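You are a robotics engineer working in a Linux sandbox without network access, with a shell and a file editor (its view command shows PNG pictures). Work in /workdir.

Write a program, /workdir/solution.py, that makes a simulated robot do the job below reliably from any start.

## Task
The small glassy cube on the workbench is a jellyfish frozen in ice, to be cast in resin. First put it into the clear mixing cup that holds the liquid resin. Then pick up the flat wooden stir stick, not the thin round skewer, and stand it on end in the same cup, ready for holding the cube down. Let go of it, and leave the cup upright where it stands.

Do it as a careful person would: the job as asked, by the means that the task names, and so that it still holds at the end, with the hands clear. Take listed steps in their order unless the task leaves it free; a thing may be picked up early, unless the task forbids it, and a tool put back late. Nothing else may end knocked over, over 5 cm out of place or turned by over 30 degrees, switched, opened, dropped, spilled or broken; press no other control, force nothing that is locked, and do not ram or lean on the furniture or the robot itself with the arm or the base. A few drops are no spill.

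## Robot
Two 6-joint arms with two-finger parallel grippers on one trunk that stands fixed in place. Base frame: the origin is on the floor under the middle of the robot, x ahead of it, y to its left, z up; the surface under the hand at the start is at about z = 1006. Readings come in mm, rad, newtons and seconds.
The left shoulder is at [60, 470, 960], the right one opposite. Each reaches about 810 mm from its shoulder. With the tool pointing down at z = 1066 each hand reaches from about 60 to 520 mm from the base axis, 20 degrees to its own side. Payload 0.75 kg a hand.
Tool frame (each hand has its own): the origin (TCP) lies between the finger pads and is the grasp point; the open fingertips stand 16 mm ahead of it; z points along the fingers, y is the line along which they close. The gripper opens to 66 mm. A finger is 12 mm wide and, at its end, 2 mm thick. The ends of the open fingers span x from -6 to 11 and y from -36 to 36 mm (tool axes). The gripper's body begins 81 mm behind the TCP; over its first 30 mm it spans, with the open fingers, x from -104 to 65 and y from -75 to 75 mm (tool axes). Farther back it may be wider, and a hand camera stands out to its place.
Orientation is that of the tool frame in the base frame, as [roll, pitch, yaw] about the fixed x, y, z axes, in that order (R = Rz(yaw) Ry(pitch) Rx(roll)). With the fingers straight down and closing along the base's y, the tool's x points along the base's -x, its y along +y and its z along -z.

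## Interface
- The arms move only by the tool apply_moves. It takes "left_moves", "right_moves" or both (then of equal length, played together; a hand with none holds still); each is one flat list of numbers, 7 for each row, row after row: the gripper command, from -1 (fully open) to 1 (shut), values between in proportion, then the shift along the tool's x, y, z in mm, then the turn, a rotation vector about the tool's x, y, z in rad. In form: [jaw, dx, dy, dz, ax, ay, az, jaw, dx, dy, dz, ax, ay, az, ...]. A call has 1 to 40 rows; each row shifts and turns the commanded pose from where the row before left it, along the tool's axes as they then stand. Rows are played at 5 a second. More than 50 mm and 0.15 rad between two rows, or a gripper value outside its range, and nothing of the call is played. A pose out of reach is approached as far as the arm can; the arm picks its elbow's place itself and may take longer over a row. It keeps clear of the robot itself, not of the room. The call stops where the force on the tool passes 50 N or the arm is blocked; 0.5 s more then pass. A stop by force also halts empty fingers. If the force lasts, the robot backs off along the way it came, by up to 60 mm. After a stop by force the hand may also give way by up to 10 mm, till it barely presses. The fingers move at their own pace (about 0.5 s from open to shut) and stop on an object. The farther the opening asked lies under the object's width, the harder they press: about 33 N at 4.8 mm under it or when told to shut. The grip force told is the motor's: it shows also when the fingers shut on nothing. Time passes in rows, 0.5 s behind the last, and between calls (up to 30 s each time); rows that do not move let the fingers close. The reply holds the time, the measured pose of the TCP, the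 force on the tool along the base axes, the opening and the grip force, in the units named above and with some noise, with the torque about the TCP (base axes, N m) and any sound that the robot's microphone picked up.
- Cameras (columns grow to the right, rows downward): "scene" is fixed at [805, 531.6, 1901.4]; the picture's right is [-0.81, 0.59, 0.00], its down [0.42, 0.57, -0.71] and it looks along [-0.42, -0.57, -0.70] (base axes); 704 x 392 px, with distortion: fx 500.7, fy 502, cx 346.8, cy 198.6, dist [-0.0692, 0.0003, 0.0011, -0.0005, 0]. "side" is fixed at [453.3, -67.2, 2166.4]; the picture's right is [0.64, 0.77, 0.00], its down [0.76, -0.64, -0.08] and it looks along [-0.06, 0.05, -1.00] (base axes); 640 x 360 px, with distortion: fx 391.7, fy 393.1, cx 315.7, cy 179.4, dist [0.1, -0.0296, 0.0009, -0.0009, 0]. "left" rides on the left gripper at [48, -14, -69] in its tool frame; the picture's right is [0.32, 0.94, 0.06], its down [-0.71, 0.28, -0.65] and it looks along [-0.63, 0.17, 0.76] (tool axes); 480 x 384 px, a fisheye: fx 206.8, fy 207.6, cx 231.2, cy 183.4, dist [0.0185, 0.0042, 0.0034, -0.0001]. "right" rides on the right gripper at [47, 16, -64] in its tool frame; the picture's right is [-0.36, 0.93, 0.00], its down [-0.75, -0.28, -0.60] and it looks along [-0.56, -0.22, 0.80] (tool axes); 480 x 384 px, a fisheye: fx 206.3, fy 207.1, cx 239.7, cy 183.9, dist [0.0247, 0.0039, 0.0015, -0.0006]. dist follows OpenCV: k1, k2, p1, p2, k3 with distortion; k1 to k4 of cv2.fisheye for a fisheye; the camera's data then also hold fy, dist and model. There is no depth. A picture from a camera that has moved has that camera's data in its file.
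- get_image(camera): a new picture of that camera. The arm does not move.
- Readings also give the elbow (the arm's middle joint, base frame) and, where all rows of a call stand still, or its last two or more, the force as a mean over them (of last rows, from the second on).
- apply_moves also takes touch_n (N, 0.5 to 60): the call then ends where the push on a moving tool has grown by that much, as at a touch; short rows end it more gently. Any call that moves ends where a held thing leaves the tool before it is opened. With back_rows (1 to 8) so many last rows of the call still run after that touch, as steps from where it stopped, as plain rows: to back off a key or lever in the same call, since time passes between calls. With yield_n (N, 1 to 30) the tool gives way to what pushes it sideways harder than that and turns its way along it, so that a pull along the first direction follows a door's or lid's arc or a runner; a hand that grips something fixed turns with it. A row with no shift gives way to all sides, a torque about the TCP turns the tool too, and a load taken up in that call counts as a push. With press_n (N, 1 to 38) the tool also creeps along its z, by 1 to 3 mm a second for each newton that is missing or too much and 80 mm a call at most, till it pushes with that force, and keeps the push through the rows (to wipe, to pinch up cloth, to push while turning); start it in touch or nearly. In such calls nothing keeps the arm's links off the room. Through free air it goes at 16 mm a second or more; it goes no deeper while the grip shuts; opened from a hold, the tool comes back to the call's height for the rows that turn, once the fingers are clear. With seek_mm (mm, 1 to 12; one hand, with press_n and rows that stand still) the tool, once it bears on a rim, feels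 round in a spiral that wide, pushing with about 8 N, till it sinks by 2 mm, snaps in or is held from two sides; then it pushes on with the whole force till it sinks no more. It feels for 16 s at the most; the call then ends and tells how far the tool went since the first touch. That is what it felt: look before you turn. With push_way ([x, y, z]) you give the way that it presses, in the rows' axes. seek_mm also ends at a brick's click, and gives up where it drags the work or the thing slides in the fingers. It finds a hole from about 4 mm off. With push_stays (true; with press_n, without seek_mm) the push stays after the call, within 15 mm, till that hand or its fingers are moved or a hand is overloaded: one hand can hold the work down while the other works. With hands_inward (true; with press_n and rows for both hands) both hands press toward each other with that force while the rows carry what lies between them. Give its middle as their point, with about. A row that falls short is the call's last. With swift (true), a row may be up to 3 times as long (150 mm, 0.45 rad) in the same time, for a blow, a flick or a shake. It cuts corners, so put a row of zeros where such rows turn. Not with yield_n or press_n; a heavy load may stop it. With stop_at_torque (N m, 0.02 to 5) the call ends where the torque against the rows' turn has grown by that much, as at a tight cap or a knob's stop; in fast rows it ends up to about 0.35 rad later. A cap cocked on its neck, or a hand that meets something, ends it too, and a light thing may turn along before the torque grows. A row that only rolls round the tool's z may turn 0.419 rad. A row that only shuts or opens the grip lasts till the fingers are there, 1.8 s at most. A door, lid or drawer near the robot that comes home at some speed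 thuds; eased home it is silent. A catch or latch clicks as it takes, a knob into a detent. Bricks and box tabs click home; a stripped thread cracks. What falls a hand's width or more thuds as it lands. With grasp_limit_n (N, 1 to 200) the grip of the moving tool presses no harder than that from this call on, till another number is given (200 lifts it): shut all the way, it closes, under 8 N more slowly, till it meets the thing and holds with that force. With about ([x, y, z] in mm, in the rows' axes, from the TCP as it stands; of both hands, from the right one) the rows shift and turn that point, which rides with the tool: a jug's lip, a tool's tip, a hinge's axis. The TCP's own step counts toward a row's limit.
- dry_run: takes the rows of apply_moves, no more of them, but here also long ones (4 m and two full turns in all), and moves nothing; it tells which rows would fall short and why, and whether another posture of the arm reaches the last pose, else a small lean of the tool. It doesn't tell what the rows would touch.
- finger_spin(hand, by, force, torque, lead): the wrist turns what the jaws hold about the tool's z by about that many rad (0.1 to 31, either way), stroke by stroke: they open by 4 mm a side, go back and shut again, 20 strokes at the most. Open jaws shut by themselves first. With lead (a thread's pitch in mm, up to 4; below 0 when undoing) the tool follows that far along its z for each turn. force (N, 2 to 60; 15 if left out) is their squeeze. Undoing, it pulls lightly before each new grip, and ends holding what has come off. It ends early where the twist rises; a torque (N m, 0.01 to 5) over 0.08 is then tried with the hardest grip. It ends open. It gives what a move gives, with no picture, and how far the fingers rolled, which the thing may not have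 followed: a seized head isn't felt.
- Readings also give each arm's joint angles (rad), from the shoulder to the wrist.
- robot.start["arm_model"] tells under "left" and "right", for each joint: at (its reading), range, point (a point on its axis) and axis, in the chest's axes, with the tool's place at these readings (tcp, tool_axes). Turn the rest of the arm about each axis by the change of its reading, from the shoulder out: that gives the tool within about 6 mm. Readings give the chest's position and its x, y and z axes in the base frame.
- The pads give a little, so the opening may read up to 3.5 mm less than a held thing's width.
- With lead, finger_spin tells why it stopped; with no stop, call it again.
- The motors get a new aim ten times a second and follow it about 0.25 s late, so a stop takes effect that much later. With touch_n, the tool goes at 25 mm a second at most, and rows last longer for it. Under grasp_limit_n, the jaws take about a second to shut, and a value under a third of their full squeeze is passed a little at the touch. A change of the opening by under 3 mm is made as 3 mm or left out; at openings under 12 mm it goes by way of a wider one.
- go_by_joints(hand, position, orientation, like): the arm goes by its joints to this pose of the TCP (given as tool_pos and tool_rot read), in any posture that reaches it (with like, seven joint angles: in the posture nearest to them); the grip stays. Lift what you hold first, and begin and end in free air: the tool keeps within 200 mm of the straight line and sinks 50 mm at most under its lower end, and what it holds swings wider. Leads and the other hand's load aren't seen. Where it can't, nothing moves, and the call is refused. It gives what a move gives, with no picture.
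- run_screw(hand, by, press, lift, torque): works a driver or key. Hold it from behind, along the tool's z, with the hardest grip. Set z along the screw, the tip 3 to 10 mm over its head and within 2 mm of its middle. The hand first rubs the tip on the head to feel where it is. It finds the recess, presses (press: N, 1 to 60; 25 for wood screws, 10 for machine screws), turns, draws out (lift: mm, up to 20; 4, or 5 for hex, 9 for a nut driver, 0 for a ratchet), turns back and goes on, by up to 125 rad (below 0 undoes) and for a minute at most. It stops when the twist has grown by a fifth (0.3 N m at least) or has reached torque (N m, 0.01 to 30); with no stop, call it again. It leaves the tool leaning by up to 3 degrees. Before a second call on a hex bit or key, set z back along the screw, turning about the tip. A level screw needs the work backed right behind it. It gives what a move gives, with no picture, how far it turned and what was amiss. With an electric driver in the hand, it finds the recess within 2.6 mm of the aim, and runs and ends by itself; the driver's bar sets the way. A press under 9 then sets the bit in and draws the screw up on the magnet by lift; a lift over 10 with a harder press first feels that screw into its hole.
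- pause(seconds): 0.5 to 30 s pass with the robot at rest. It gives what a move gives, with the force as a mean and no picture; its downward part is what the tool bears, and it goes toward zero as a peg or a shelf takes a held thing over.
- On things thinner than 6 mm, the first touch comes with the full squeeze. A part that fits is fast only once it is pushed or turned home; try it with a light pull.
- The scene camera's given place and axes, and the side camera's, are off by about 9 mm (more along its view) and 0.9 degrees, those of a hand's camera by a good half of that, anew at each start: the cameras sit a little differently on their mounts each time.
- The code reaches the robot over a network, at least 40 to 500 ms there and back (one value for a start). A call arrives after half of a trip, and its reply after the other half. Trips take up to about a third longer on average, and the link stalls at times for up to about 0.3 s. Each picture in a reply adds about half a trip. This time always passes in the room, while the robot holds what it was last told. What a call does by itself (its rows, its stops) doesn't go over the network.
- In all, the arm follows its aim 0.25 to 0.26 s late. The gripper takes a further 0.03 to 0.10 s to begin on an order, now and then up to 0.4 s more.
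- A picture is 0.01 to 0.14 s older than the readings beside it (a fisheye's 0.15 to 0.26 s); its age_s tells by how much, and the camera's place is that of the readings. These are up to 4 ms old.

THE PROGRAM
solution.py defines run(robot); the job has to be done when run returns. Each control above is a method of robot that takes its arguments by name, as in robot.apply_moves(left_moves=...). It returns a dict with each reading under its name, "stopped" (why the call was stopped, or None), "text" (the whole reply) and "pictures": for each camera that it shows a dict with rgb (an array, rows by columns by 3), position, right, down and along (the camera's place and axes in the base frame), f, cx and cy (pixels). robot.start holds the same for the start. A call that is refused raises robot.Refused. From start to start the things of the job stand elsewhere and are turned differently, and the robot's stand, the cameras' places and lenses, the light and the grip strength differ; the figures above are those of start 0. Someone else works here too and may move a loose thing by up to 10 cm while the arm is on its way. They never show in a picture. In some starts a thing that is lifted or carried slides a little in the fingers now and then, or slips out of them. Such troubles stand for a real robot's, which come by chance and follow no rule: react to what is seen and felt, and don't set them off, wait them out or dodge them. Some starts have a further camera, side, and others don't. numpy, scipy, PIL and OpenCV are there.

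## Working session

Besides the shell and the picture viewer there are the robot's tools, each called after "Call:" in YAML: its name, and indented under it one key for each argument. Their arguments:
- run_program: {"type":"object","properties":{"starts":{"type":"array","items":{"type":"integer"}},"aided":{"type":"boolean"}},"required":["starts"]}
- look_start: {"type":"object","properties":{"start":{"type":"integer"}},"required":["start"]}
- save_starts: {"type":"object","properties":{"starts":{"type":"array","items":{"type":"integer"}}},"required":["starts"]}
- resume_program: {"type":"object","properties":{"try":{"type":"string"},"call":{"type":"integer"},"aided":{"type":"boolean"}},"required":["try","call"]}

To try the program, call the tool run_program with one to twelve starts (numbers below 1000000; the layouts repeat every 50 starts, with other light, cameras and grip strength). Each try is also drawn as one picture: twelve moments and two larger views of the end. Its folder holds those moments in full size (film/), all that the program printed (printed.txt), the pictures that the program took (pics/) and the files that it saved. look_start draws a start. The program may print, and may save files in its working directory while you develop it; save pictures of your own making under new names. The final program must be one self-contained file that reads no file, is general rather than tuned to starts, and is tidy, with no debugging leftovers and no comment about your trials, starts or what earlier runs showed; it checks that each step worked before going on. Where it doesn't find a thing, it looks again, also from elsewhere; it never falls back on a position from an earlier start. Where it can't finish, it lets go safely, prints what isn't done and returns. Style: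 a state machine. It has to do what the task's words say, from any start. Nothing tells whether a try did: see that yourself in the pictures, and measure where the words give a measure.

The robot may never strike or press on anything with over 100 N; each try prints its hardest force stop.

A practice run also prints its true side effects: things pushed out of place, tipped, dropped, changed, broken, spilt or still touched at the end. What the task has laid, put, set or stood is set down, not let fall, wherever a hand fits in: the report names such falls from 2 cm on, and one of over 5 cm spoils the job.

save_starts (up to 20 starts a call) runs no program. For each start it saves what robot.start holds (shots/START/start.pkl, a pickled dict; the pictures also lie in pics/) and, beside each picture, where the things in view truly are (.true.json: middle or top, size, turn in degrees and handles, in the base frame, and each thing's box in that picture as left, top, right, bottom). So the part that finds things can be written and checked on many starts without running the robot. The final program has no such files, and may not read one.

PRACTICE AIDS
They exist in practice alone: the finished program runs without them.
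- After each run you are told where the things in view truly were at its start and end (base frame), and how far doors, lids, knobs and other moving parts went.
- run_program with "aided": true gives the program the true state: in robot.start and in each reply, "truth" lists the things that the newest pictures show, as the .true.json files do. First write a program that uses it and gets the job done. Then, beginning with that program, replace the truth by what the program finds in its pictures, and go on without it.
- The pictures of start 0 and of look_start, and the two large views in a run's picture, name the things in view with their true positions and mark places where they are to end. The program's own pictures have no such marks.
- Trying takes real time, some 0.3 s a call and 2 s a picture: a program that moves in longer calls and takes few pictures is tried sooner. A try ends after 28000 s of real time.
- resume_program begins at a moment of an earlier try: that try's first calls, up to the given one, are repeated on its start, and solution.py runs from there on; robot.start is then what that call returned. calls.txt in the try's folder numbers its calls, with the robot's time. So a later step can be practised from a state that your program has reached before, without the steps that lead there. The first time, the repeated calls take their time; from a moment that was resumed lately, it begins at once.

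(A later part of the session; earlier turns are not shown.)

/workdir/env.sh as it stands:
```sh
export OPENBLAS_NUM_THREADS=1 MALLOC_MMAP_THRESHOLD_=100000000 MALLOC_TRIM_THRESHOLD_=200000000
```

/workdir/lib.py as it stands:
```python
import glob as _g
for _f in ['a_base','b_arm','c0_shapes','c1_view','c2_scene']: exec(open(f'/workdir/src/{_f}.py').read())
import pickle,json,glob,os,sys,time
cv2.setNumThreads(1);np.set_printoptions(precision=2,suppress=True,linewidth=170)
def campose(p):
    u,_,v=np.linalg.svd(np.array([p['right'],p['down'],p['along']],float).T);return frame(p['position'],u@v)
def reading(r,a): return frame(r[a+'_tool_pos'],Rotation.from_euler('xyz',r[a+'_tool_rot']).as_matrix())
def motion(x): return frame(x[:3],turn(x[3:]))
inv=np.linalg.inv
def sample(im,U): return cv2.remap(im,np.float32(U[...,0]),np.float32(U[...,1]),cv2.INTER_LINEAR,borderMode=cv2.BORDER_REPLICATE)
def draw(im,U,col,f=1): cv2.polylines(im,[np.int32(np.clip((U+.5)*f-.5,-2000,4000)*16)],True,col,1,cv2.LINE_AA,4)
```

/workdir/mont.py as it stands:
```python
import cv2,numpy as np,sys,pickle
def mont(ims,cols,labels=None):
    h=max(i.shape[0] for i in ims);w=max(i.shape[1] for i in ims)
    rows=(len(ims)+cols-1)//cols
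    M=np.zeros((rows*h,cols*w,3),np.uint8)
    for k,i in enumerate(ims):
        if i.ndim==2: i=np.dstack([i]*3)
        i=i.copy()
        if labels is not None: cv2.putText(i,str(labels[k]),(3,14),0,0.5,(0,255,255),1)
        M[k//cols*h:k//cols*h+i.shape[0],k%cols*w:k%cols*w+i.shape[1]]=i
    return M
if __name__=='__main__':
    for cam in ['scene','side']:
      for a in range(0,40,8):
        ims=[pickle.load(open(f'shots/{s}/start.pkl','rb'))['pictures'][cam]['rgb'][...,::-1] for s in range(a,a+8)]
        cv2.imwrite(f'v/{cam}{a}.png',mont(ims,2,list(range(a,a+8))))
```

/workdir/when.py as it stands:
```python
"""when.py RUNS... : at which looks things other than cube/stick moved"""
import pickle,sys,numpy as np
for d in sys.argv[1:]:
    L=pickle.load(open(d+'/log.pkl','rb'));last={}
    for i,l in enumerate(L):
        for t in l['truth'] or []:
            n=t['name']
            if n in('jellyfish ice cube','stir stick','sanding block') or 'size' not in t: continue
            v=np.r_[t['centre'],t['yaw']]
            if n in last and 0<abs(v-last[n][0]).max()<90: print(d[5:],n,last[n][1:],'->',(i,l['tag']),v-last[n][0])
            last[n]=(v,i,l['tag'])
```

```bash
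cd /workdir && cat src/d_plan.py
```

```text
# ---------------------------------------------------------------- planning

Grasp = namedtuple("Grasp", "cost arm pose opening")
Delivery = namedtuple("Delivery", "cost poses")
Push = namedtuple("Push", "cost arm spot stroke angle outward")   # of the fingertips on an end of the stick

CUBE_RELEASE = 7.0     # by how much the fingers open inside the cup
STICK_RELEASE = 45.0   # how wide they open to let the stick go
SWEEP_OPENING = 7.0    # how far apart they stand to push it


class Planner:
    """Chooses grasps, ways into the cup and ways between them for the estimated scene."""

    def __init__(self, scene, arms):
        self.scene, self.arms = scene, arms
        self.random = np.random.default_rng(0)

    def ceiling(self):
        """A height above the things in the working area, where the stick may be standing."""
        if self.scene.place["stick"] in ("cup", None):
            return self.scene.bench + self.scene.size("stick")[0]
        return self.scene.bench + 1.08 * self.scene.size("cup")[2]

    def thing_points(self, name, pose):
        half = self.scene.size(name) / 2 - (2.0 if name == "cube" else 0.0)   # its edges are round
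        return transform(pose, box_points(-half, half, 22))

    def gap_to_vessel(self, name, points, hollow=False):
        width, _, height = self.scene.size(name)
        offset = points - self.scene.pose(name)[:3, 3]
        radius, z = np.hypot(offset[:, 0], offset[:, 1]), offset[:, 2] + height / 2
        foot, rim = np.array([TAPER[name] * width / 2, 0]), np.array([width / 2, height])
        wall = distance_to_segment(np.c_[radius, z], foot, rim)
        inside = radius < np.interp(z, [0, height], [foot[0], rim[0]])
        return np.where(inside, wall - CUP_WALL if hollow else np.maximum(z - height, -wall), wall).min()

    def gap(self, points, target=None, into_cup=False):
        """The least distance from the points to anything on the bench but the target."""
        gaps = [self.scene.clutter.distance(points, self.scene.bench).min()]
        for name, place in self.scene.place.items():
            if place != "bench" or name == target:
                continue
            if name in TAPER:
                gaps.append(self.gap_to_vessel(name, points, hollow=into_cup and name == "cup"))
            else:
                local = np.abs(transform(np.linalg.inv(self.scene.pose(name)), points))
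                gaps.append(np.linalg.norm(np.maximum(local - self.scene.size(name) / 2, 0), axis=1).min())
        return min(gaps)

    def hand_gap(self, pose, hand, target):
        """The room round a hand that comes down to this pose; only its fingers may near the bench."""
        points = transform(pose, hand)
        return min(self.gap(np.vstack([points, points + 30 * UP]), target),
                   points[hand[:, 2] < -30, 2].min() - self.scene.bench - 8)

    def within_reach(self, arm, pose, pivot=np.zeros(3), margin=0.7):
        """The pose, swung outward about a point of the tool until the arm reaches it."""
        centre = transform(pose, pivot)
        axis = unit(np.cross(pose[:3, 2], (centre - arm.shoulder) * [1, 1, 0]))
        for angle in np.arange(0, 1.2, 0.05):
            leaning = swung(pose, angle * axis, centre)
            if arm.joints_for(leaning, margin) is not None:
                return leaning
        return None

    def raised(self, arm, pose, points):
        """A reachable pose over the given one, with all these points of the tool above the things."""
        inward = unit((arm.shoulder - pose[:3, 3]) * [1, 1, 0])
        for back in (0, 40, 80, 130, 200):
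            goal = shifted(pose, back * inward)
            for _ in range(4):
                missing = self.ceiling() + 25 - transform(goal, points)[:, 2].min()
                goal = self.within_reach(arm, shifted(goal, max(missing, 0) * UP))
                if goal is None or np.linalg.norm(turn_between(pose, goal)) > 0.5 + back / 300:
                    break
                if missing < 1:
                    return goal
        raise StepFailed(f"the {arm.name} hand cannot get above the things")

    def step_up(self, arm, points):
        """Poses for the next stage of a lift: a sidestep away from what is near, and the rise."""
        pose = arm.pose
        in_cup = self.scene.place["cup"] and np.hypot(*(pose - self.scene.pose("cup"))[:2, 3]) < 45

        def gap_on_way(low, high, parts):
            swept = [transform(low + part * (high - low), points) for part in parts]
            return self.gap(np.vstack(swept), into_cup=in_cup)

        top = self.raised(arm, pose, points)
        if gap_on_way(pose, top, np.linspace(0.05, 1, 10)) > 12:
            return pose, top
        lowest = transform(pose, points)[:, 2].min() - self.scene.bench
        wanted = np.interp(lowest, [0, 40], [6, 16])
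        across = unit(pose[:3, 1] * [1, 1, 0])
        steps = sorted((np.linalg.norm([0.4 * ahead, side, 60 * angle]), ahead, side, angle)
                       for ahead in range(-60, 61, 15) for side in range(-15, 16, 5)
                       for angle in np.arange(-3, 4) * 0.04)
        least, best = np.inf, (pose, top)
        for effort, ahead, side, angle in itertools.takewhile(lambda step: step[0] < least, steps):
            aside = displaced(pose, np.r_[ahead * np.cross(across, UP) + side * across, angle * UP])
            above = self.within_reach(arm, shifted(aside, 45 * UP), margin=0.2)
            if above is not None and arm.joints_for(aside, -0.1) is not None:
                cost = effort + 5 * max(wanted - gap_on_way(aside, above, (0.15, 0.6, 1)), 0)
                if cost < least:
                    least, best = cost, (aside, above)
        return best

    def route(self, arm, goal, points):
        """Commanded poses that take the hand and its load to goal, above everything."""
        first, last = arm.inverse(arm.aim)[0], arm.joints_for(goal, 0)
        if last is None:
            raise StepFailed(f"a pose is out of the {arm.name} arm's reach")
        others = [transform(a.pose, np.array([0, 0, -100.0])) for a in self.arms.values() if a is not arm]

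        def room(joints):
            world = transform(arm.pose_at(joints), points)
            return np.array([world[:, 2].min() - self.ceiling(),
                             world[:, 0].min() - arm.shoulder[0],
                             distance_to_segment(world, arm.shoulder, arm.elbow(joints)).min() - 60,
                             *(np.linalg.norm(world - hand, axis=1).min() - 150 for hand in others)])

        ways = [np.array([first, last])]
        for spread in np.linspace(0.1, 1.0, 200):
            detour = spread * self.random.normal([0, -0.4, 0, 0, 0, 0], [0.2, 0.3, 0.4, 0.8, 0.6, 0.8])
            shares = (0.5,) if len(ways) % 2 else (0.15, 0.85)
            vias = [np.clip(first + share * (last - first) + detour,
                            arm.low + [0, 0, 0.5, 0.15, 0.25, 0.15], arm.high - 0.15) for share in shares]
            ways.append(np.array([first, *vias, last]))
        at_first, at_last = room(first), room(last)
        for way in sorted(ways, key=lambda w: np.linalg.norm(np.diff(w, axis=0), axis=1).sum()):
            marks = np.r_[0, np.cumsum(np.linalg.norm(np.diff(way, axis=0), axis=1))]
            along = np.linspace(0, marks[-1], 41)
            path = np.transpose([np.interp(along, marks, column) for column in way.T])
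            if all((room(joints) > np.minimum(np.minimum(at_first + 20 * gone, 40),
                                              at_last + 20 * (marks[-1] - gone)) - 4).all()
                   for joints, gone in zip(path, along)):
                return self.paced(arm, path)
        raise StepFailed(f"no free way for the {arm.name} arm")

    @staticmethod
    def paced(arm, path):
        """Poses along a path of joints, a row apart."""
        poses = [arm.forward(joints) for joints in path]
        effort = [max(np.linalg.norm((b - a)[:3, 3]) / 34, np.linalg.norm(turn_between(a, b)) / 0.12,
                      np.abs(change).max() / 0.15, 1e-6)
                  for a, b, change in zip(poses, poses[1:], np.diff(path, axis=0))]
        marks = np.r_[0, np.cumsum(effort)]
        along = marks[-1] * eased(int(marks[-1]) + 1)
        return [arm.forward(joints) for joints in np.transpose([np.interp(along, marks, c) for c in path.T])]

    def lookout(self, arm):
        """A pose high on the arm's own side, clear of the work, from which its camera sees the work."""
        target = np.array([arm.shoulder[0] + 450, 0, self.scene.bench])
        if self.scene.place["cup"]:
            target = self.scene.pose("cup")[:3, 3] + [-40, 60 * arm.side, 0]
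        for inward in (0, 40, 80):
            height = np.clip(self.scene.bench + 330 - arm.shoulder[2], 180, 340)
            position = arm.shoulder + [220 - inward, -arm.side * (120 - inward), height]
            sight = target - position
            tilt = np.clip(np.arctan2(np.hypot(*sight[:2]), -sight[2]) - 0.1, 0.3, 1.1)
            axes = tool_axes(np.clip(heading_of(sight), -1.7, 1.7), tilt)
            pose = self.within_reach(arm, frame(position, axes))
            if pose is not None:
                return pose
        raise StepFailed(f"the {arm.name} hand has no place to look from")

    def viewpoint(self, arm, spot):
        """A pose from which the hand's camera looks steeply down on a spot."""
        axes = tool_axes(heading_of(spot - arm.shoulder), 0.25)
        position = spot - axes @ (arm.bracket[:3, 3] + [-50, 0, 260])
        return self.raised(arm, frame(position, axes), arm.hand_points())

    def view_of_cup(self, arm, entry, points):
        """A pose near the entry from which the camera sees the rim past the fingers and their load."""
        rim = self.scene.pose("cup")[:3, 3] + self.scene.size("cup")[2] / 2 * UP
        camera_on_top = entry[2, 0] > 0
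        ahead = level(heading_of(np.cross(entry[:3, 1], UP)) + np.pi * camera_on_top)
        clear_sight = -0.05 if camera_on_top else 0.25   # from the tool's z toward the fingers
        options = []
        for back, dip, rise in itertools.product(range(0, 330, 15), np.arange(0, 1.0, 0.12), (25, 55)):
            pose = frame(entry[:3, 3] - back * ahead, turn(dip * np.cross(UP, ahead)) @ entry[:3, :3])
            pose = shifted(pose, (self.ceiling() + rise - transform(pose, points)[:, 2].min()) * UP)
            sight = transform(np.linalg.inv(pose), rim) - arm.bracket[:3, 3]
            off_axis = abs(np.arctan2(-sight[0], sight[2]) - clear_sight)
            if arm.joints_for(pose) is not None:
                options.append((1500 * max(off_axis - 0.15, 0) + back + 300 * dip + rise, pose))
        return cheapest(options)[1] if options else entry

    def cube_grasps(self, arm, pose):
        """Across two faces, the fingertips a little above the middle."""
        size = self.scene.size("cube")
        for quarter, tilt in itertools.product(range(4), np.arange(-0.2, 1.0, 0.08)):
            heading = heading_of(pose[:, 0]) + quarter * np.pi / 2
            axes = tool_axes(heading, tilt)
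            pinch = pose[:3, 3] + 0.1 * size[2] * UP + 4 * level(heading)
            yield Grasp(12 * abs(tilt - 0.4), arm, frame(pinch - axes @ FINGERTIP, axes), FULL_OPENING)

    def stick_grasps(self, arm, pose):
        """Across the edges near an end, the fingertips on the bench, the hand leaning out over that end."""
        length, width, _ = self.scene.size("stick")
        for end, inset, tilt, cant in itertools.product((1, -1), (10, 14, 19, 24, 29, 34),
                                                        np.arange(0.2, 0.7, 0.08), (0, -0.03, 0.03)):
            heading = heading_of(end * pose[:, 0])
            axes = turn(cant * level(heading)) @ tool_axes(heading, tilt)
            pinch = pose[:3, 3] - (length / 2 - inset) * end * pose[:3, 0]
            height = pinch[2] - self.scene.bench
            cost = 25 * abs(tilt - 0.52) + 0.06 * (inset - 22) ** 2 + 800 * abs(cant) + height
            yield Grasp(cost, arm, frame(pinch - height * UP - axes @ FINGERTIP_EDGE, axes), width + 13)

    def grasps(self, arm, name, pose, margin=1.0, like=None):
        """The arm's grasps of a thing at pose, the best first; one like an earlier choice is favoured."""
        options = []
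        for grasp in (self.cube_grasps if name == "cube" else self.stick_grasps)(arm, pose):
            joints = arm.joints_for(grasp.pose, margin)
            if joints is None or arm.joints_for(shifted(grasp.pose, 30 * UP), 0) is None:
                continue
            gap = self.hand_gap(grasp.pose, arm.hand_points(grasp.opening), name)
            if gap > -4:
                crowding = 2.0 * max(10 - gap, 0) + 6.0 * max(3 - gap, 0)
                change = min(0.3 * separation(like.pose, grasp.pose), 30) if like else 0
                twist = 3 * abs(joints[5]) + abs(joints[3])
                options.append(grasp._replace(cost=grasp.cost + crowding + change + twist))
        return sorted(options, key=lambda grasp: grasp.cost)

    def cube_delivery(self, arm, held, margin):
        """Entry and release poses that bring the cube as far down to the resin as the hand fits."""
        cup, height = self.scene.pose("cup")[:3, 3], self.scene.size("cup")[2]
        floating = cup + (FLOATING_HEIGHT - 0.5) * height * UP
        points = np.vstack([arm.hand_points(self.scene.size("cube")[0] + CUBE_RELEASE),
                            self.thing_points("cube", held)])
        upright = held[:3, np.argmax(np.abs(held[2, :3]))]
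        level_tilt = np.arctan(upright[0] / upright[2])
        options = sorted((above + 9 * abs(tilt - level_tilt) + 5 * abs(swing) + 0.2 * abs(ahead),
                          above, tilt, swing, ahead)
                         for above in range(12, 49, 3) for tilt in np.arange(0.05, 1.25, 0.07)
                         for swing in (0, -0.4, 0.4) for ahead in (-4, 0, 4, 8, 12))
        for cost, above, tilt, swing, ahead in options:
            heading = heading_of(cup - arm.shoulder) + swing
            axes = tool_axes(heading, tilt)
            release = frame(floating + above * UP + ahead * level(heading) - axes @ held[:3, 3], axes)
            if arm.joints_for(release, margin) is None:
                continue
            world = transform(release, points)
            if self.gap(world, "cube", into_cup=True) < 3 + margin:
                continue
            rise = self.scene.bench + height + 16 - world[:, 2].min()
            entry = self.within_reach(arm, shifted(release, rise * UP), held[:3, 3], margin)
            if entry is not None and np.linalg.norm(turn_between(entry, release)) < 0.45:
                return Delivery(cost, [entry, release])
        return None

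    def stick_delivery(self, arm, held, margin):
        """Poses that take the stick's free end down the cup's near wall, as upright as the reach allows."""
        cup = self.scene.pose("cup")[:3, 3]
        width, _, height = self.scene.size("cup")
        down = held[:3, 0] * np.sign(held[:3, 0] @ (held[:3, 3] - FINGERTIP))
        foot = held[:3, 3] + self.scene.size("stick")[0] / 2 * down
        across = unit(np.cross(down, np.cross([0, 1, 0], down)))
        in_tool = np.transpose([np.cross(across, down), across, down])
        rim = width / 2 - CUP_WALL - self.scene.size("stick")[2] / 2
        # The foot's depth under the rim, and how far inside the rim the stick passes.
        stations = [(-24, rim - 9), (13, rim - 13), (17, 5), (45, 5), (85, 5), (height - CUP_FLOOR, 5)]
        options = []
        for swing in np.arange(-1.2, 1.21, 0.1):
            heading = heading_of(cup - arm.shoulder) + swing
            poses, leans, postures = [], [], []
            for depth, inset in stations:
                for lean in np.arange(0.1, 0.62, 0.03):
                    axes = tool_axes(heading, lean) @ turn(np.pi * UP) @ in_tool.T
                    ahead = inset - rim + max(depth, 0) * np.tan(lean)
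                    pose = frame(cup + ahead * level(heading) + (height / 2 - depth) * UP - axes @ foot, axes)
                    joints = arm.joints_for(pose, margin)
                    if joints is not None and ahead < TAPER["cup"] * rim - 12.5:
                        poses.append(pose), leans.append(lean), postures.append(joints)
                        break
            if len(poses) < len(stations) or np.abs(np.diff(postures, axis=0)).max() > 0.6:
                continue
            gap = self.gap(transform(poses[-1], arm.hand_points(STICK_RELEASE)), "stick")
            bend = min(joints[4] for joints in postures)
            if gap > 4:
                travel = np.abs(postures[0] - arm.inverse(arm.aim)[0]).sum()
                options.append(Delivery(60 * np.mean(leans[1:]) + 3 * abs(swing) + 40 * max(0.5 - bend, 0)
                                        + 1.5 * max(18 - gap, 0) + 1.5 * travel, poses))
        return cheapest(options)

    def delivery(self, arm, name, held, margin=1.0):
        """How this arm gets a thing into the cup; held is the thing's pose in the tool frame."""
        return (self.cube_delivery if name == "cube" else self.stick_delivery)(arm, held, margin)

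    def direct_grasp(self, name, pose, margin=1.0, like=None):
        """The best grasp from which the same arm also gets the thing into the cup, or None."""
        options = []
        for arm in self.arms.values():
            for grasp in self.grasps(arm, name, pose, margin, like)[:3]:
                delivery = self.delivery(arm, name, np.linalg.solve(grasp.pose, pose), margin)
                if delivery:
                    options.append(grasp._replace(cost=grasp.cost + delivery.cost))
        return cheapest(options)

    def choose_grasp(self, name, like=None):
        """A direct grasp of a thing; failing that, any that lets it be passed on; or None."""
        pose = self.scene.pose(name)
        margins = (0.6, 0.0) if like else (1.0, 0.3)
        for margin in margins:
            if grasp := self.direct_grasp(name, pose, margin, like):
                return grasp
        for margin in margins:
            options = (self.grasps(arm, name, pose, margin, like) for arm in self.arms.values())
            if grasp := cheapest(itertools.chain(*options)):
                return grasp
        return None

    def swing_cost(self, arm, way):
        """How much the stick brushes along these poses, and how hard it is to grip at the last."""
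        gaps = [self.gap(self.thing_points("stick", pose), "stick") for pose in way]
        brushing = 3 * max(min(gaps[0], 5) - min(gaps), 0)
        if grasps := self.grasps(arm, "stick", way[-1], 2.0):
            return brushing + grasps[0].cost
        wrists = transform(way[-1], ring(self.scene.size("stick")[0], 0, 2))
        return brushing + np.linalg.norm(wrists - arm.shoulder, axis=1).min()

    def pushes(self, arm):
        """Strokes against an edge of the stick that swing it round on the bench."""
        pose, (length, width, _) = self.scene.pose("stick"), self.scene.size("stick")
        middle = pose[:3, 3]
        for end, sense, angle in itertools.product((-1, 1), (-1, 1), (0.35, 0.45, 0.6)):
            along, swing = end * level(heading_of(pose[:, 0])), sense * angle * UP
            across = sense * np.cross(UP, along)
            # Pushed at one end, the stick turns about the other, unless something holds its middle.
            held = self.gap(middle + np.outer([1, 1.5], width * across), "stick") < 0
            pivot = middle if held else middle - 0.45 * length * along
            cost = self.swing_cost(arm, [swung(pose, part * swing, pivot) for part in np.linspace(0, 1, 7)])
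            cost += 30 * angle + 20 * held
            for inset in (16, 26):
                contact = middle + (length / 2 - inset) * along
                spot = contact - (width / 2 + 12) * across
                stroke = swung(frame(contact), swing, pivot)[:3, 3] - contact + 8 * across
                yield Push(cost + 0.3 * inset, arm, spot, stroke, sense * angle, along)

    def sweeps(self, push):
        """The hand's poses for a push, with their cost. Where there is room, it turns with the stick."""
        arm, hand = push.arm, push.arm.hand_points(SWEEP_OPENING)
        parts = np.linspace(0, 1, int(np.linalg.norm(push.stroke) / 8) + 2)
        for turning, lean, roll in itertools.product((1, 0.5, 0), np.arange(6) / 10, np.arange(-13, 14) / 5):
            axes = tool_axes(heading_of(push.spot - arm.shoulder), 0.2) @ turn(roll * UP)
            axes = turn(lean * np.cross(UP, push.outward)) @ axes
            motion = np.r_[push.stroke, turning * push.angle * UP]
            tips = frame(push.spot, axes)
            for step in (motion, -motion):
                pose = self.within_reach(arm, displaced(tips, step) @ frame(-FINGERTIP), FINGERTIP, 1.5)
                if pose is None:
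                    break
                tips = pose @ frame(FINGERTIP)
            else:
                tips = shifted(tips, (self.scene.bench - transform(pose, hand)[:, 2].min()) * UP)
                poses = [displaced(tips, part * motion) @ frame(-FINGERTIP) for part in parts]
                gap = min(self.hand_gap(poses[i], hand, "stick") for i in (0, len(poses) // 2, -1))
                if gap > 0:
                    crowding = 2.0 * max(16 - gap, 0) + 6.0 * max(8 - gap, 0)
                    yield push.cost + crowding + 20 * (2 + pose[2, 2] - turning) + abs(roll), arm, poses

    def stick_sweep(self):
        """An arm, and its poses as the fingertips swing the stick round into reach."""
        pushes, options = itertools.chain(*map(self.pushes, self.arms.values())), []
        for push in sorted(pushes, key=lambda push: push.cost):
            if not options or push.cost < cheapest(options)[0]:
                options += self.sweeps(push)
        if not options:
            raise StepFailed("no hand reaches the stick")
        return cheapest(options)[1:]

    def resting_pose(self, arm, name, held):
        """A hand pose that lays the thing on a bare spot, if possible one from which it can be delivered."""
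        middle = np.mean([a.shoulder for a in self.arms.values()], axis=0)
        facing = heading_of(np.cross(np.linalg.inv(held)[:3, 1], UP))   # of the hand, in the thing's frame
        size = self.scene.size(name)
        half = size * [0.5, 0.5, 0] + [15, 15, 0]
        options = []
        for x, y, swing in itertools.product(range(200, 560, 25), range(-350, 351, 25), (0, 0.35, 0.7)):
            spot = np.array([middle[0] + x, middle[1] + y, self.scene.bench + size[2] / 2])
            pose = frame(spot, turn((heading_of(spot - arm.shoulder) - arm.side * swing - facing) * UP))
            hand, footprint = pose @ np.linalg.inv(held), transform(pose, box_points(-half, half, 20))
            if arm.joints_for(hand) is None or not self.scene.on_bench(footprint):
                continue
            gap = self.gap(np.vstack([transform(hand, arm.hand_points()), footprint]), name)
            if gap > 8:
                farthest = max(np.linalg.norm(spot - a.shoulder) for a in self.arms.values())
                options.append((farthest + 3 * max(40 - gap, 0), pose, hand))
        options.sort(key=lambda option: option[0])
        for _, pose, hand in options[:15]:
            if self.direct_grasp(name, pose):
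                return hand
        return options[0][2] if options else None
```

```bash
cd /workdir && cat src/e_job.py; cat src/t_log.py
```

```text
# ---------------------------------------------------------------- the state machine

class State(enum.Enum):
    SURVEY = enum.auto()
    SEARCH = enum.auto()
    CHOOSE = enum.auto()
    SWEEP = enum.auto()
    APPROACH = enum.auto()
    GRIP = enum.auto()
    LIFT = enum.auto()
    CARRY = enum.auto()
    INSERT = enum.auto()
    RETREAT = enum.auto()
    WATCH = enum.auto()
    VERIFY = enum.auto()
    SET_DOWN = enum.auto()
    RECOVER = enum.auto()
    WITHDRAW = enum.auto()
    END = enum.auto()


class Job:
    """For each state, the method of its name does one step, checks it and returns the next state."""

    GOALS = {"cube": "put the cube into the cup", "stick": "stand the stir stick in the cup"}
    HOVER_HEIGHTS = {"cube": (85, 42), "stick": (75, 28)}
    GRIP_TOLERANCES = {"cube": (5.0, 0.15), "stick": (2.2, 0.045)}   # sideways and askew
    MOST_PLANS = 14
    MOST_FAILURES = 8
    CALM_TIME = 15.0        # s without a change, after which the cup's contents count as at rest
    LONGEST_WATCH = 480.0   # s

    def __init__(self, robot):
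        self.robot = robot
        self.arms = {name: Arm(robot, name) for name in ("left", "right")}
        self.cameras = list(robot.start["pictures"])
        self.segmenter = Segmenter()
        self.scene = Scene(self.arms, self.cameras)
        self.planner = Planner(self.scene, self.arms)
        self.to_do = list(self.GOALS)
        self.arm = self.arms["right"]   # the one at work
        self.time = robot.start["t"]
        self.grasp = self.delivery = None
        self.plans = self.failures = 0

    def run(self):
        state = State.SURVEY
        while state is not State.END:
            try:
                state = getattr(self, state.name.lower())()
            except (StepFailed, self.robot.Refused, np.linalg.LinAlgError) as trouble:
                print(f"{state.name} failed: {trouble}")
                self.failures += 1
                state = State.RECOVER if self.failures < 2 * self.MOST_FAILURES else State.END
        for name, goal in self.GOALS.items():
            print("Not done:" if name in self.to_do else "Done:", goal)

    # ---- sensing

    @property
    def thing(self):
        return self.to_do[0]

    def rest(self, seconds=0.5):
        reply = self.robot.pause(seconds=seconds)
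        self.time = reply["t"]
        for arm in self.arms.values():
            arm.take(reply)

    def picture(self, camera):
        return self.robot.get_image(camera=camera)["pictures"][camera]

    def cup_picture(self, camera):
        """The part of a fixed camera's picture that shows the cup, grey and smoothed."""
        picture = self.picture(camera)
        corners = transform(self.scene.pose("cup"), 1.2 * SHAPES["cup"] * self.scene.size("cup"))
        pixels = Lens(picture).project(transform(np.linalg.inv(camera_pose(picture)), corners))
        patch = cv2.getRectSubPix(np.float32(picture["rgb"].mean(2)), np.int32(np.ptp(pixels, axis=0)),
                                  pixels.mean(0))
        return cv2.GaussianBlur(patch, (0, 0), 1.0)

    def look(self):
        """Take pictures and tell which things they show. The working hand's camera has the last word."""
        self.rest()
        cameras = sorted(self.cameras, key=lambda name: (name in self.arms, name == self.arm.name))
        pictures = {name: self.picture(name) for name in cameras}
        return self.scene.observe([View(name, picture, self.segmenter.masks(picture["rgb"]))
                                   for name, picture in pictures.items()])

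    def look_at(self, name):
        if name not in self.look() or self.scene.place[name] != "bench" or not self.scene.place["cup"]:
            raise StepFailed(f"the {name} or the cup is no longer where it was")

    def all_found(self):
        return self.scene.place["cup"] and self.scene.place[self.thing]

    def load(self, arm):
        return next((name for name, place in self.scene.place.items() if place == arm.name), None)

    def holding(self):
        """Whether the shut fingers stand about as far apart as their load is wide."""
        name = self.load(self.arm)
        return name and 0.65 < (self.arm.opening + PAD_GIVE) / self.scene.size(name)[1] < 1.5

    def check_hold(self):
        if not self.holding():
            raise StepFailed(f"the {self.thing} is not in the fingers")

    # ---- moving about

    def points(self, arm):
        """Points on the hand and on its load, in the tool frame."""
        name, hand = self.load(arm), arm.hand_points(arm.opening)
        return np.vstack([hand, self.planner.thing_points(name, self.scene.held(name))]) if name else hand

    def rise(self, arm):
        """Lift the hand and its load above everything."""
        for _ in range(8):
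            if transform(arm.pose, self.points(arm))[:, 2].min() > self.planner.ceiling() - 3:
                break
            aside, above = self.planner.step_up(arm, self.points(arm))
            arm.settle(aside, 2.5, 8)
            arm.close_in(above, 16)

    def travel(self, arm, goal):
        self.rise(arm)
        arm.play(self.planner.route(arm, goal, self.points(arm)))

    def hover(self, pose, height):
        above = self.planner.within_reach(self.arm, shifted(pose, height * UP), FINGERTIP, margin=0)
        if above is None:
            raise StepFailed(f"the way down is out of the {self.arm.name} arm's reach")
        self.arm.line(above)
        self.arm.settle(above, height / 20, height / 4)

    def lower(self, pose):
        """Bring the hand down to pose; for the flat stick, until it feels the bench."""
        if self.thing == "cube":
            self.arm.settle(pose, 2, 3)
        else:
            self.arm.touch_down(pose)

    def park(self, arm):
        lookout = self.planner.lookout(arm)
        if separation(arm.pose, lookout) > 35:
            self.travel(arm, lookout)

    def engage(self, arm):
        """Let this arm work while the other one keeps clear and watches."""
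        self.park(next(other for other in self.arms.values() if other is not arm))
        self.arm = arm

    def go_above(self, pose):
        self.travel(self.arm, self.planner.raised(self.arm, pose, self.points(self.arm)))

    def inspect(self, spot):
        self.engage(min(self.arms.values(), key=lambda arm: np.linalg.norm(spot - arm.shoulder)))
        self.travel(self.arm, self.planner.viewpoint(self.arm, spot))
        self.look()

    def refine_grasp(self):
        """Look and plan the grasp again. Tells whether the hand can go on from where it is."""
        self.look_at(self.thing)
        old, new = self.grasp, self.planner.choose_grasp(self.thing, like=self.grasp)
        self.grasp = new
        return new and new.arm is old.arm and separation(new.pose, old.pose) < 45

    def plan_delivery(self):
        plans = (self.planner.delivery(self.arm, self.thing, self.scene.held(self.thing), margin)
                 for margin in (0.8, 0.4, 0.0))
        self.delivery = next(filter(None, plans), None)
        return self.delivery

    # ---- the states

    def survey(self):
        """Look at the bench from both sides."""
        self.withdraw()
        self.look()
        return State.CHOOSE if self.all_found() else State.SEARCH

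    def search(self):
        """Look closely into the cup and over the bench, part by part."""
        spots = [self.scene.pose("cup")[:3, 3]] if self.scene.place["cup"] else []
        spots += [np.array([arm.shoulder[0] + ahead, arm.shoulder[1] - arm.side * inward, self.scene.bench])
                  for arm in self.arms.values()
                  for ahead, inward in ((300, 380), (480, 330), (550, 0), (300, 0))]
        for spot in spots:
            self.inspect(spot)
            if self.all_found():
                return State.CHOOSE
        print(f"The {self.thing if self.scene.place['cup'] else 'cup'} is nowhere to be seen.")
        return State.WITHDRAW

    def choose(self):
        """Tick off what is seen to be in the cup, and choose a hand and a grasp for the next thing."""
        self.to_do = [name for name in self.GOALS if self.scene.place[name] != "cup"]
        self.plans += 1
        if not self.to_do or self.plans > self.MOST_PLANS or self.failures >= self.MOST_FAILURES:
            return State.WITHDRAW
        if not self.all_found():
            return State.SURVEY
        self.grasp = self.planner.choose_grasp(self.thing)
        if not self.grasp:
            self.inspect(self.scene.pose(self.thing)[:3, 3])
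            self.look_at(self.thing)
            self.grasp = self.planner.choose_grasp(self.thing)
        if not self.grasp and self.thing == "cube":
            raise StepFailed("no hand reaches the cube")
        return State.APPROACH if self.grasp else State.SWEEP

    def sweep(self):
        """Swing the stick round into reach with the fingertips."""
        arm, poses = self.planner.stick_sweep()
        planned = self.scene.pose("stick")
        self.engage(arm)
        arm.open_to(SWEEP_OPENING)
        self.go_above(poses[0])
        for height in (*self.HOVER_HEIGHTS["stick"], 0):
            self.look_at("stick")
            if separation(planned, self.scene.pose("stick")) > 20:
                return State.CHOOSE
            start = self.scene.pose("stick") @ np.linalg.solve(planned, poses[0])
            if height:
                self.hover(start, height)
        arm.touch_down(start)
        arm.wipe(poses)
        arm.nudge((poses[-2] - poses[-1])[:3, 3])
        arm.nudge(40 * UP)
        self.rise(arm)
        self.look_at("stick")
        return State.CHOOSE

    def approach(self):
        """Come down over the thing in stages, correcting the grasp by a look at each."""
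        self.engage(self.grasp.arm)
        self.go_above(self.grasp.pose)
        self.arm.open_to(self.grasp.opening)
        for height in self.HOVER_HEIGHTS[self.thing]:
            if not self.refine_grasp():
                return State.CHOOSE
            self.hover(self.grasp.pose, height)
        return State.GRIP if self.refine_grasp() else State.CHOOSE

    def grip(self):
        """Put the fingers round the thing, see that it lies squarely between them, and shut them."""
        arm, (sideways, askew) = self.arm, self.GRIP_TOLERANCES[self.thing]
        for _ in range(3):
            arm.settle(shifted(self.grasp.pose, self.HOVER_HEIGHTS[self.thing][-1] * UP), sideways / 2, 14)
            self.lower(self.grasp.pose)
            if not self.refine_grasp():
                return State.CHOOSE
            miss = np.linalg.solve(self.grasp.pose, arm.pose)
            skew = np.cross(self.grasp.pose[:3, 1], arm.pose[:3, 1])[2]
            if abs(transform(miss, FINGERTIP)[1]) < sideways and abs(skew) < askew:
                break
        self.scene.grip(self.thing, arm)
        arm.shut()
        self.check_hold()
        return State.LIFT

    def lift(self):
        """Take the thing up, and see how it lies in the fingers."""
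        self.arm.lift_off()
        self.rise(self.arm)
        self.check_hold()
        self.look()
        return State.CARRY if self.scene.place["cup"] and self.plan_delivery() else State.SET_DOWN

    def carry(self):
        """Bring the thing over the cup, looking on the way and there, as either may have shifted."""
        arm = self.arm
        self.travel(arm, self.planner.view_of_cup(arm, self.delivery.poses[0], self.points(arm)))
        for attempt in range(4):
            self.check_hold()
            if "cup" not in self.look():
                raise StepFailed("the cup does not show")
            if not self.plan_delivery():
                return State.SET_DOWN
            entry = self.delivery.poses[0]
            if attempt and separation(arm.pose, entry) < 25:
                break
            self.travel(arm, entry)
            arm.settle(entry, 3, 6)
        return State.INSERT

    def insert(self):
        """Lower the thing into the cup, let go of it and back out."""
        arm, (entry, *stations) = self.arm, self.delivery.poses
        arm.settle(entry, 1.5, 6)
        for pose in stations:
            self.check_hold()
            arm.creep(pose)
        arm.settle(stations[-1], 3, 4)
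        self.check_hold()
        self.scene.release(self.thing)
        if self.thing == "cube":
            arm.open_to(arm.opening + CUBE_RELEASE + 1)
            arm.line(entry, 10)
        else:
            arm.open_to(STICK_RELEASE)
            arm.nudge(30 * UP - 45 * arm.pose[:3, 2], 10)
        return State.RETREAT

    def retreat(self):
        """Take the hand out of the way."""
        self.rise(self.arm)
        self.arm.open_to(FULL_OPENING)
        if self.thing == "cube":
            return State.VERIFY
        self.park(self.arm)
        return State.WATCH

    def watch(self):
        """The stick leans on the floating cube and may set it bobbing: wait until both are at rest."""
        self.rest()
        cameras = [name for name in self.cameras if name not in self.arms]
        before = [self.cup_picture(camera) for camera in cameras]
        first = last_change = self.time
        while self.time < min(last_change + self.CALM_TIME, first + self.LONGEST_WATCH):
            self.rest(2.0)
            now = [self.cup_picture(camera) for camera in cameras]
            if any(map(differ, before, now)):
                last_change = self.time
            before = now
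        return State.VERIFY

    def verify(self):
        """Find anew what should be in the cup, be it there or elsewhere."""
        for name in self.GOALS:
            if self.scene.place[name] == "cup":
                self.scene.place[name] = None
        self.look()
        return State.CHOOSE

    def set_down(self):
        """Lay the thing on the bench: for the other hand, for a better grasp, or to give up."""
        arm, name = self.arm, self.thing
        pose = self.planner.resting_pose(arm, name, self.scene.held(name))
        if pose is None:
            pose = self.grasp.pose
        self.go_above(pose)
        self.hover(pose, 30)
        self.lower(shifted(pose, -2 * UP))
        arm.open_to(self.grasp.opening)
        self.scene.place[name] = None
        return State.SURVEY

    def recover(self):
        """After a failed step, go on with the load if it is still held; else free the hand and look anew."""
        self.rest()
        if self.holding():
            return State.LIFT if self.failures < self.MOST_FAILURES else State.SET_DOWN
        if name := self.load(self.arm):
            self.scene.lose(name)
            self.arm.open_to(self.arm.opening + 12)
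        if self.to_do and self.scene.place[self.thing] == "cup":
            return State.RETREAT
        return State.SURVEY if self.to_do and self.failures < self.MOST_FAILURES else State.WITHDRAW

    def withdraw(self):
        """Take both hands clear of the work."""
        self.park(self.arm)
        self.engage(self.arm)
        return State.END


def run(robot):
    Job(robot).run()


# ================= development wrapper (not in the final build)
import pickle,sys,time,traceback
LOG=[];np.set_printoptions(precision=1,suppress=True,linewidth=200)
class Rec:
    def __init__(s,robot):
        s.r=robot;s.start=dict(robot.start);s.Refused=robot.Refused;s.last=robot.start;s.tag='start';s.n=0
        for c,p in robot.start['pictures'].items(): s.note(c,p,robot.start.get('truth'))
        M=OPT.get('move');s.move=M and list(M[np.random.default_rng().integers(len(M))]);D=OPT.get('drop');g=np.random.default_rng();s.drop=D and[*D[g.integers(len(D))],g.random()]
        if np.random.default_rng().random()<OPT.get('noside',0): s.start['pictures']={c:p for c,p in s.start['pictures'].items() if c!='side'}
    def note(s,c,p,truth):
        p=dict(p);p['jpg']=cv2.imencode('.jpg',p.pop('rgb'),[cv2.IMWRITE_JPEG_QUALITY,98,cv2.IMWRITE_JPEG_SAMPLING_FACTOR,cv2.IMWRITE_JPEG_SAMPLING_FACTOR_444])[1]
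        LOG.append(dict(cam=c,tag=s.tag,call=s.n,pic=p,truth=truth,read={k:v for k,v in s.last.items() if k not in('pictures','truth','text','arm_model')}))
    def __getattr__(s,n):
        def f(**k):
            if s.drop and n=='apply_moves' and s.tag==s.drop[1] and s.job.thing==s.drop[0] and s.job.arm.jaw>.9:
                s.drop[2]-=1
                if s.drop[2]<0:
                    key=s.job.arm.name+'_moves';R=np.reshape(k[key],(-1,7));i=int(len(R)*s.drop[3]);J=1-2*(s.job.arm.opening+9)/66
                    k[key]=[float(v) for v in np.vstack([R[:i],[[J,0,0,0,0,0,0]]*3,R[i:]]).ravel()];print('INJECTED drop',s.drop,s.n);s.drop=None
            s.n+=1;r=getattr(s.r,n)(**k)
            if 't' in r: s.last=r
            if n=='get_image' and s.tag!='watch': s.note(k['camera'],r['pictures'][k['camera']],r.get('truth'))
            extra=[l for l in r['text'].split('\n') if not l.startswith(('left_','right_','t:','chest','taken','stops so')) and 'joints allow' not in l]
            if n=='apply_moves' and s.tag in OPT.get('spy',()):
                s.n+=1;a=s.job.arm.name;q=s.r.get_image(camera=a);s.note(a,q['pictures'][a],q['truth']);T={t['name']:t for t in q['truth']};print('     spy',s.n,r[a+'_gripper_width'],[(N[-5:],*map(int,T[N]['centre']),int(T[N]['yaw']),T[N]['tilt'],int(T[N]['foot_top_z'][0])) for N in(TRUE[s.job.thing],'mixing cup' if s.tag in('insert','retreat') else 'stick tin') if N in T])
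            if extra: print('  >',s.n,extra)
            return r
        return f
TRUE={'cube':'jellyfish ice cube','cup':'mixing cup','stick':'stir stick','tin':'stick tin'}
def wrap(cls,name,after):
    f=getattr(cls,name)
    def g(s,*a,**k): r=f(s,*a,**k);after(s,r,*a,**k);return r
    setattr(cls,name,g)
VERD=[]
wrap(Scene,'jump',lambda s,r,v,n,e:r and e>0 and VERD.append((n,'M')));wrap(Scene,'discover',lambda s,r,v,n:VERD.append((n,'D')))
wrap(Scene,'follow',lambda s,r,V,n:VERD.append((n,'+-'[not r]+(''.join(str(int(9.99*b)) if a>.2 else '.' for a,b in(v.compare(n,s.silhouette(v,n)) for v in V)) if s.place[n] not in(None,'cup') else ''))))
wrap(Scene,'votes_in_cup',lambda s,r,v,n:print('    in cup',n,round(float(r),2),'bench',round(float(s.blob(v,n,s.clutter.grid).votes),2)))
def looked(j,shown):
    cams=j.cameras
    S=j.scene;T={t['name']:t for l in LOG[-len(cams):] for t in l['truth'] or []};o=[]
    for n in TRUE:
        v=''.join(r for m,r in VERD if m==n)
        if not v: continue
        o.append(f'{n}:{v}')
        if S.place[n] not in(None,'cup') and n in shown and TRUE[n] in T: o[-1]+=str(S.pose(n)[:3,3]-T[TRUE[n]]['centre'])
        if S.place[n] in j.arms: h=S.held(n);o[-1]+=f' held{h[:3,3]} pitch {np.degrees(np.arctan(h[2,0]/h[0,0])) if n=="stick" else np.degrees(np.arctan(h[0,2]/h[2,2])):.0f}'
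    print('    look',j.robot.n,len(LOG)-1,' '.join(o));VERD.clear()
    LOG[-1]['est']=dict(bench=S.bench,place=dict(S.place),pose={n:S.pose(n) for n in TRUE if S.place[n] not in(None,'cup')},size={n:S.size(n) for n in TRUE},hand={a:S.hand(a) for a in j.arms},cam={c:S.filter[c+' camera'] for c in j.cameras},room={k:np.packbits(v<0) for k,v in S.clutter.room.items()})
wrap(Job,'look',looked)
deg=lambda T:round(float(np.degrees(np.arccos(-T[2,2]))))
wrap(Planner,'choose_grasp',lambda s,g,n,like=None:print('    grasp',g and(g.arm.name,round(g.cost),'tilt',deg(g.pose),g.pose[:3,3],'changed',like and round(separation(like.pose,g.pose),1).item(),'tip',transform(np.linalg.solve(g.pose,g.arm.pose),FINGERTIP)-FINGERTIP,'skew',round(57*float(np.cross(g.pose[:3,1],g.arm.pose[:3,1])[2]),1))))
wrap(Planner,'step_up',lambda s,r,a,p:separation(r[0],a.pose)>1 and print('    sidestep',(r[0]-a.pose)[:3,3],57*a.pose[:3,:3]@turn_between(a.pose,r[0]),'gap',round(s.gap(transform(shifted(a.pose,6*UP),p)),1),round(s.gap(transform(shifted(r[0],6*UP),p)),1)))
wrap(Job,'plan_delivery',lambda s,d:print('    delivery',d and(round(d.cost),[deg(p) for p in d.poses],'off',round(separation(s.arm.pose,d.poses[0])))))
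wrap(Arm,'touch_down',lambda s,r,p:print('    touched',(s.pose-p)[:3,3],round(s.support,1)))
wrap(Planner,'stick_sweep',lambda s,r:print('    sweep',r[0].name,'tilt',deg(r[1][0]),'at',transform(np.linalg.solve(s.scene.pose('stick'),r[1][0]),FINGERTIP),'by',motion_between(r[1][0],r[1][-1])*[1,1,1,57,57,57]))
wrap(Arm,'straight',lambda s,r,d,step=0:s.robot.tag=='sweep' and print('      at',transform(s.pose,FINGERTIP),round(57*heading_of(s.pose[:,1])),round(s.support)))
wrap(Arm,'shut',lambda s,r:print('    shut',s.opening,round(s.support,1)))
def closed(s,r,p,step=10):
    if s.robot.tag in OPT.get('miss',()):
        A=turn(heading_of(p[:3,3]-s.shoulder)*UP);print('    miss (out,left,up)',(s.pose-p)[:3,3]@A,57*(p[:3,:3]@turn_between(p,s.pose))@A,'lag',(s.aim-s.reading)[:3,3]@A,1e3*(s.inverse(s.aim)[0]-s.joints),round(s.support))
wrap(Arm,'close_in',closed)
_look=Job.look
def look(j):
    m=j.robot.move;S=j.scene
    if m and j.robot.tag==m[2] and j.to_do and j.thing==m[1] and S.place[m[0]]=='bench':
        m[3]-=1
        if m[3]<0:
            g=np.random.default_rng();d=np.r_[g.uniform(30,100)*level(g.uniform(0,7)),g.normal(0,.3)*UP];r=_look(j);S.filter[m[0]]+=d;print('INJECTED belief shift',m,d);j.robot.move=None;return r
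    return _look(j)
Job.look=look
_differ=differ
def differ(a,b):
    c=a-b;u,l=np.percentile(np.abs(c-np.median(c)),[50,99.5]);print(f' {l:.1f}/{u:.2f}',end='!'*int(_differ(a,b)));return _differ(a,b)
_survey=Job.survey
def survey(j):
    r=_survey(j)
    if OPT.get('tour') and not j.plans and j.scene.place['cup']:
        g=np.random.default_rng()
        for n in g.permutation(['cup','cup','stick','cube'])[:OPT['tour']]:
            if j.scene.place[n]: j.inspect(j.scene.pose(n)[:3,3]+g.normal(0,[50,70,30]))
        r=_survey(j)
    return r
Job.survey=survey
def staged(name):
    f=getattr(Job,name)
    def g(j): j.robot.tag=name;j.robot.job=j;print(name.upper(),j.robot.n,'t',j.robot.last['t'],'cpu',round(time.process_time(),1));return f(j)
    setattr(Job,name,g)
for _s in State:
    if _s is not State.END: staged(_s.name.lower())
def run(robot):
    out=sys.stdout;sys.stdout=open('out.txt','w')
    try:
        Job(Rec(robot)).run()
        if OPT.get('watch'):
            L=[{t['name']:t for t in robot.get_image(camera='side' if 'side' in robot.start['pictures'] else 'scene')['truth']} for i in range(OPT['watch'])];u=[t for l in LOG for t in l['truth'] if t['name']=='mixing cup'][-1]
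            for n in('cube','stick'):
                Q=[T[TRUE[n]] for T in L if TRUE[n] in T];z=[int(t['centre'][2]+sum(t['foot_top_z'])) for t in Q]
                if Q: print('WATCH',n,''.join(str(min(v-min(z),9)) for v in z),np.subtract(Q[-1]['centre'],u['centre']),'foot',Q[-1]['foot_top_z'][0]-u['foot_top_z'][0],'yaw',Q[0]['yaw'],Q[-1]['yaw'],'tilt',Q[-1]['tilt'])
    except Exception: print('CRASH',traceback.format_exc())
    finally:
        pickle.dump(LOG,open('log.pkl','wb'));sys.stdout.close();sys.stdout=out
        print(''.join(l for l in open('out.txt') if any(k in l for k in('failed','INJECTED','CRASH','one:','Error','nowhere'))),end='')
```

```bash
cd /workdir && . ./env.sh && ls -d runs/03[89]* runs/040* && python vsweep.py runs/038* && cp v/a.png v/old.png && python vsweep.py runs/039* runs/040* && cp v/a.png v/new.png && python when.py runs/038* runs/039* runs/040*
```

```text
runs/038_start480
runs/038_start482
runs/038_start484
runs/038_start530
runs/038_start532
runs/038_start534
runs/038_start580
runs/038_start582
runs/038_start584
runs/039_start484
runs/039_start584
runs/039_start630
runs/039_start632
runs/039_start634
runs/039_start684
runs/040_start632
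runs/040_start680
runs/040_start682
runs/040_start730
runs/040_start732
runs/040_start734
038_start480 stick tin (55, 'sweep') -> (56, 'sweep') [-1.  0.  0.  0.]
038_start480 stick tin (75, 'grip') -> (76, 'lift') [-6. -2.  0. -1.]
038_start480 tongs (75, 'grip') -> (76, 'lift') [ 2.  2.  0. -1.]
038_start482 stick tin (55, 'sweep') -> (56, 'sweep') [-7. -3.  0. -1.]
038_start482 stick tin (75, 'grip') -> (76, 'lift') [-2. -2.  0.  1.]
038_start484 stick tin (55, 'sweep') -> (56, 'sweep') [-17.  -1.   0.   1.]
038_start484 stick tin (75, 'sweep') -> (76, 'sweep') [-22.   0.   0.   0.]
038_start530 tongs (60, 'grip') -> (61, 'lift') [0. 1. 0. 0.]
038_start532 stick tin (42, 'sweep') -> (43, 'sweep') [-4. -2.  0.  0.]
038_start532 stick tin (57, 'grip') -> (58, 'lift') [-2. -2.  0. -1.]
038_start532 tongs (57, 'grip') -> (58, 'lift') [ 0.  1.  0. -1.]
038_start534 stick tin (42, 'sweep') -> (43, 'sweep') [-3.  0.  0.  0.]
038_start580 stick tin (55, 'sweep') -> (56, 'sweep') [-2.  0.  0.  0.]
038_start580 stick tin (75, 'grip') -> (76, 'lift') [-1. -1.  0.  0.]
038_start582 stick tin (55, 'sweep') -> (56, 'sweep') [-5. -2.  0. -1.]
038_start582 stick tin (75, 'grip') -> (76, 'lift') [-1. -1.  0.  0.]
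038_start584 stick tin (55, 'sweep') -> (56, 'sweep') [-15.  -1.   0.   3.]
038_start584 stick tin (75, 'sweep') -> (76, 'sweep') [-16.   2.   0.  -2.]
038_start584 stick tin (95, 'grip') -> (96, 'lift') [-1.  0.  0.  0.]
039_start484 stick tin (42, 'sweep') -> (43, 'sweep') [-12.   0.   0.   1.]
039_start484 stick tin (72, 'sweep') -> (73, 'sweep') [-1.  0.  0.  0.]
039_start484 stick tin (87, 'grip') -> (88, 'lift') [-1.  0.  0.  0.]
039_start584 stick tin (42, 'sweep') -> (43, 'sweep') [-9.  0.  0.  1.]
039_start630 stick tin (42, 'sweep') -> (43, 'sweep') [-4. -1.  0.  0.]
039_start632 mixing cup (39, 'sweep') -> (40, 'sweep') [5. 3. 0. 1.]
039_start632 mixing cup (42, 'sweep') -> (43, 'sweep') [1. 1. 0. 1.]
039_start632 stick tin (42, 'sweep') -> (43, 'sweep') [ -2. -15.   0.   8.]
039_start632 stick tin (57, 'grip') -> (58, 'lift') [-1.  0.  0.  0.]
039_start634 stick tin (42, 'sweep') -> (43, 'sweep') [-7.  0.  0.  1.]
039_start684 stick tin (55, 'sweep') -> (56, 'sweep') [-10.   0.   0.   1.]
040_start632 mixing cup (55, 'sweep') -> (56, 'sweep') [3. 4. 0. 1.]
040_start632 stick tin (59, 'sweep') -> (60, 'sweep') [-20.  -5.   0.  -1.]
040_start632 bamboo skewer (59, 'sweep') -> (60, 'sweep') [1. 0. 0. 0.]
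040_start632 stick tin (79, 'grip') -> (80, 'lift') [-3. -1.  0.  0.]
040_start680 stick tin (59, 'sweep') -> (60, 'sweep') [-13.  -2.   0.   0.]
040_start680 stick tin (79, 'grip') -> (80, 'lift') [-2.  0.  0.  0.]
040_start682 stick tin (59, 'sweep') -> (60, 'sweep') [-30.  -2.   0.  -1.]
040_start682 stick tin (83, 'sweep') -> (84, 'sweep') [-18.  -4.   0.   0.]
040_start682 stick tin (103, 'grip') -> (104, 'lift') [-8. -4.  0. -2.]
040_start730 stick tin (45, 'sweep') -> (46, 'sweep') [-11.  -2.   0.   0.]
040_start730 stick tin (60, 'grip') -> (61, 'lift') [-3.  0.  0.  0.]
040_start732 stick tin (59, 'sweep') -> (60, 'sweep') [-21.  -3.   0.   1.]
040_start732 bamboo skewer (59, 'sweep') -> (60, 'sweep') [1. 0. 0. 0.]
040_start732 stick tin (79, 'grip') -> (80, 'lift') [-3. -1.  0.  0.]
040_start734 stick tin (59, 'sweep') -> (60, 'sweep') [-11.   1.   0.   0.]
```

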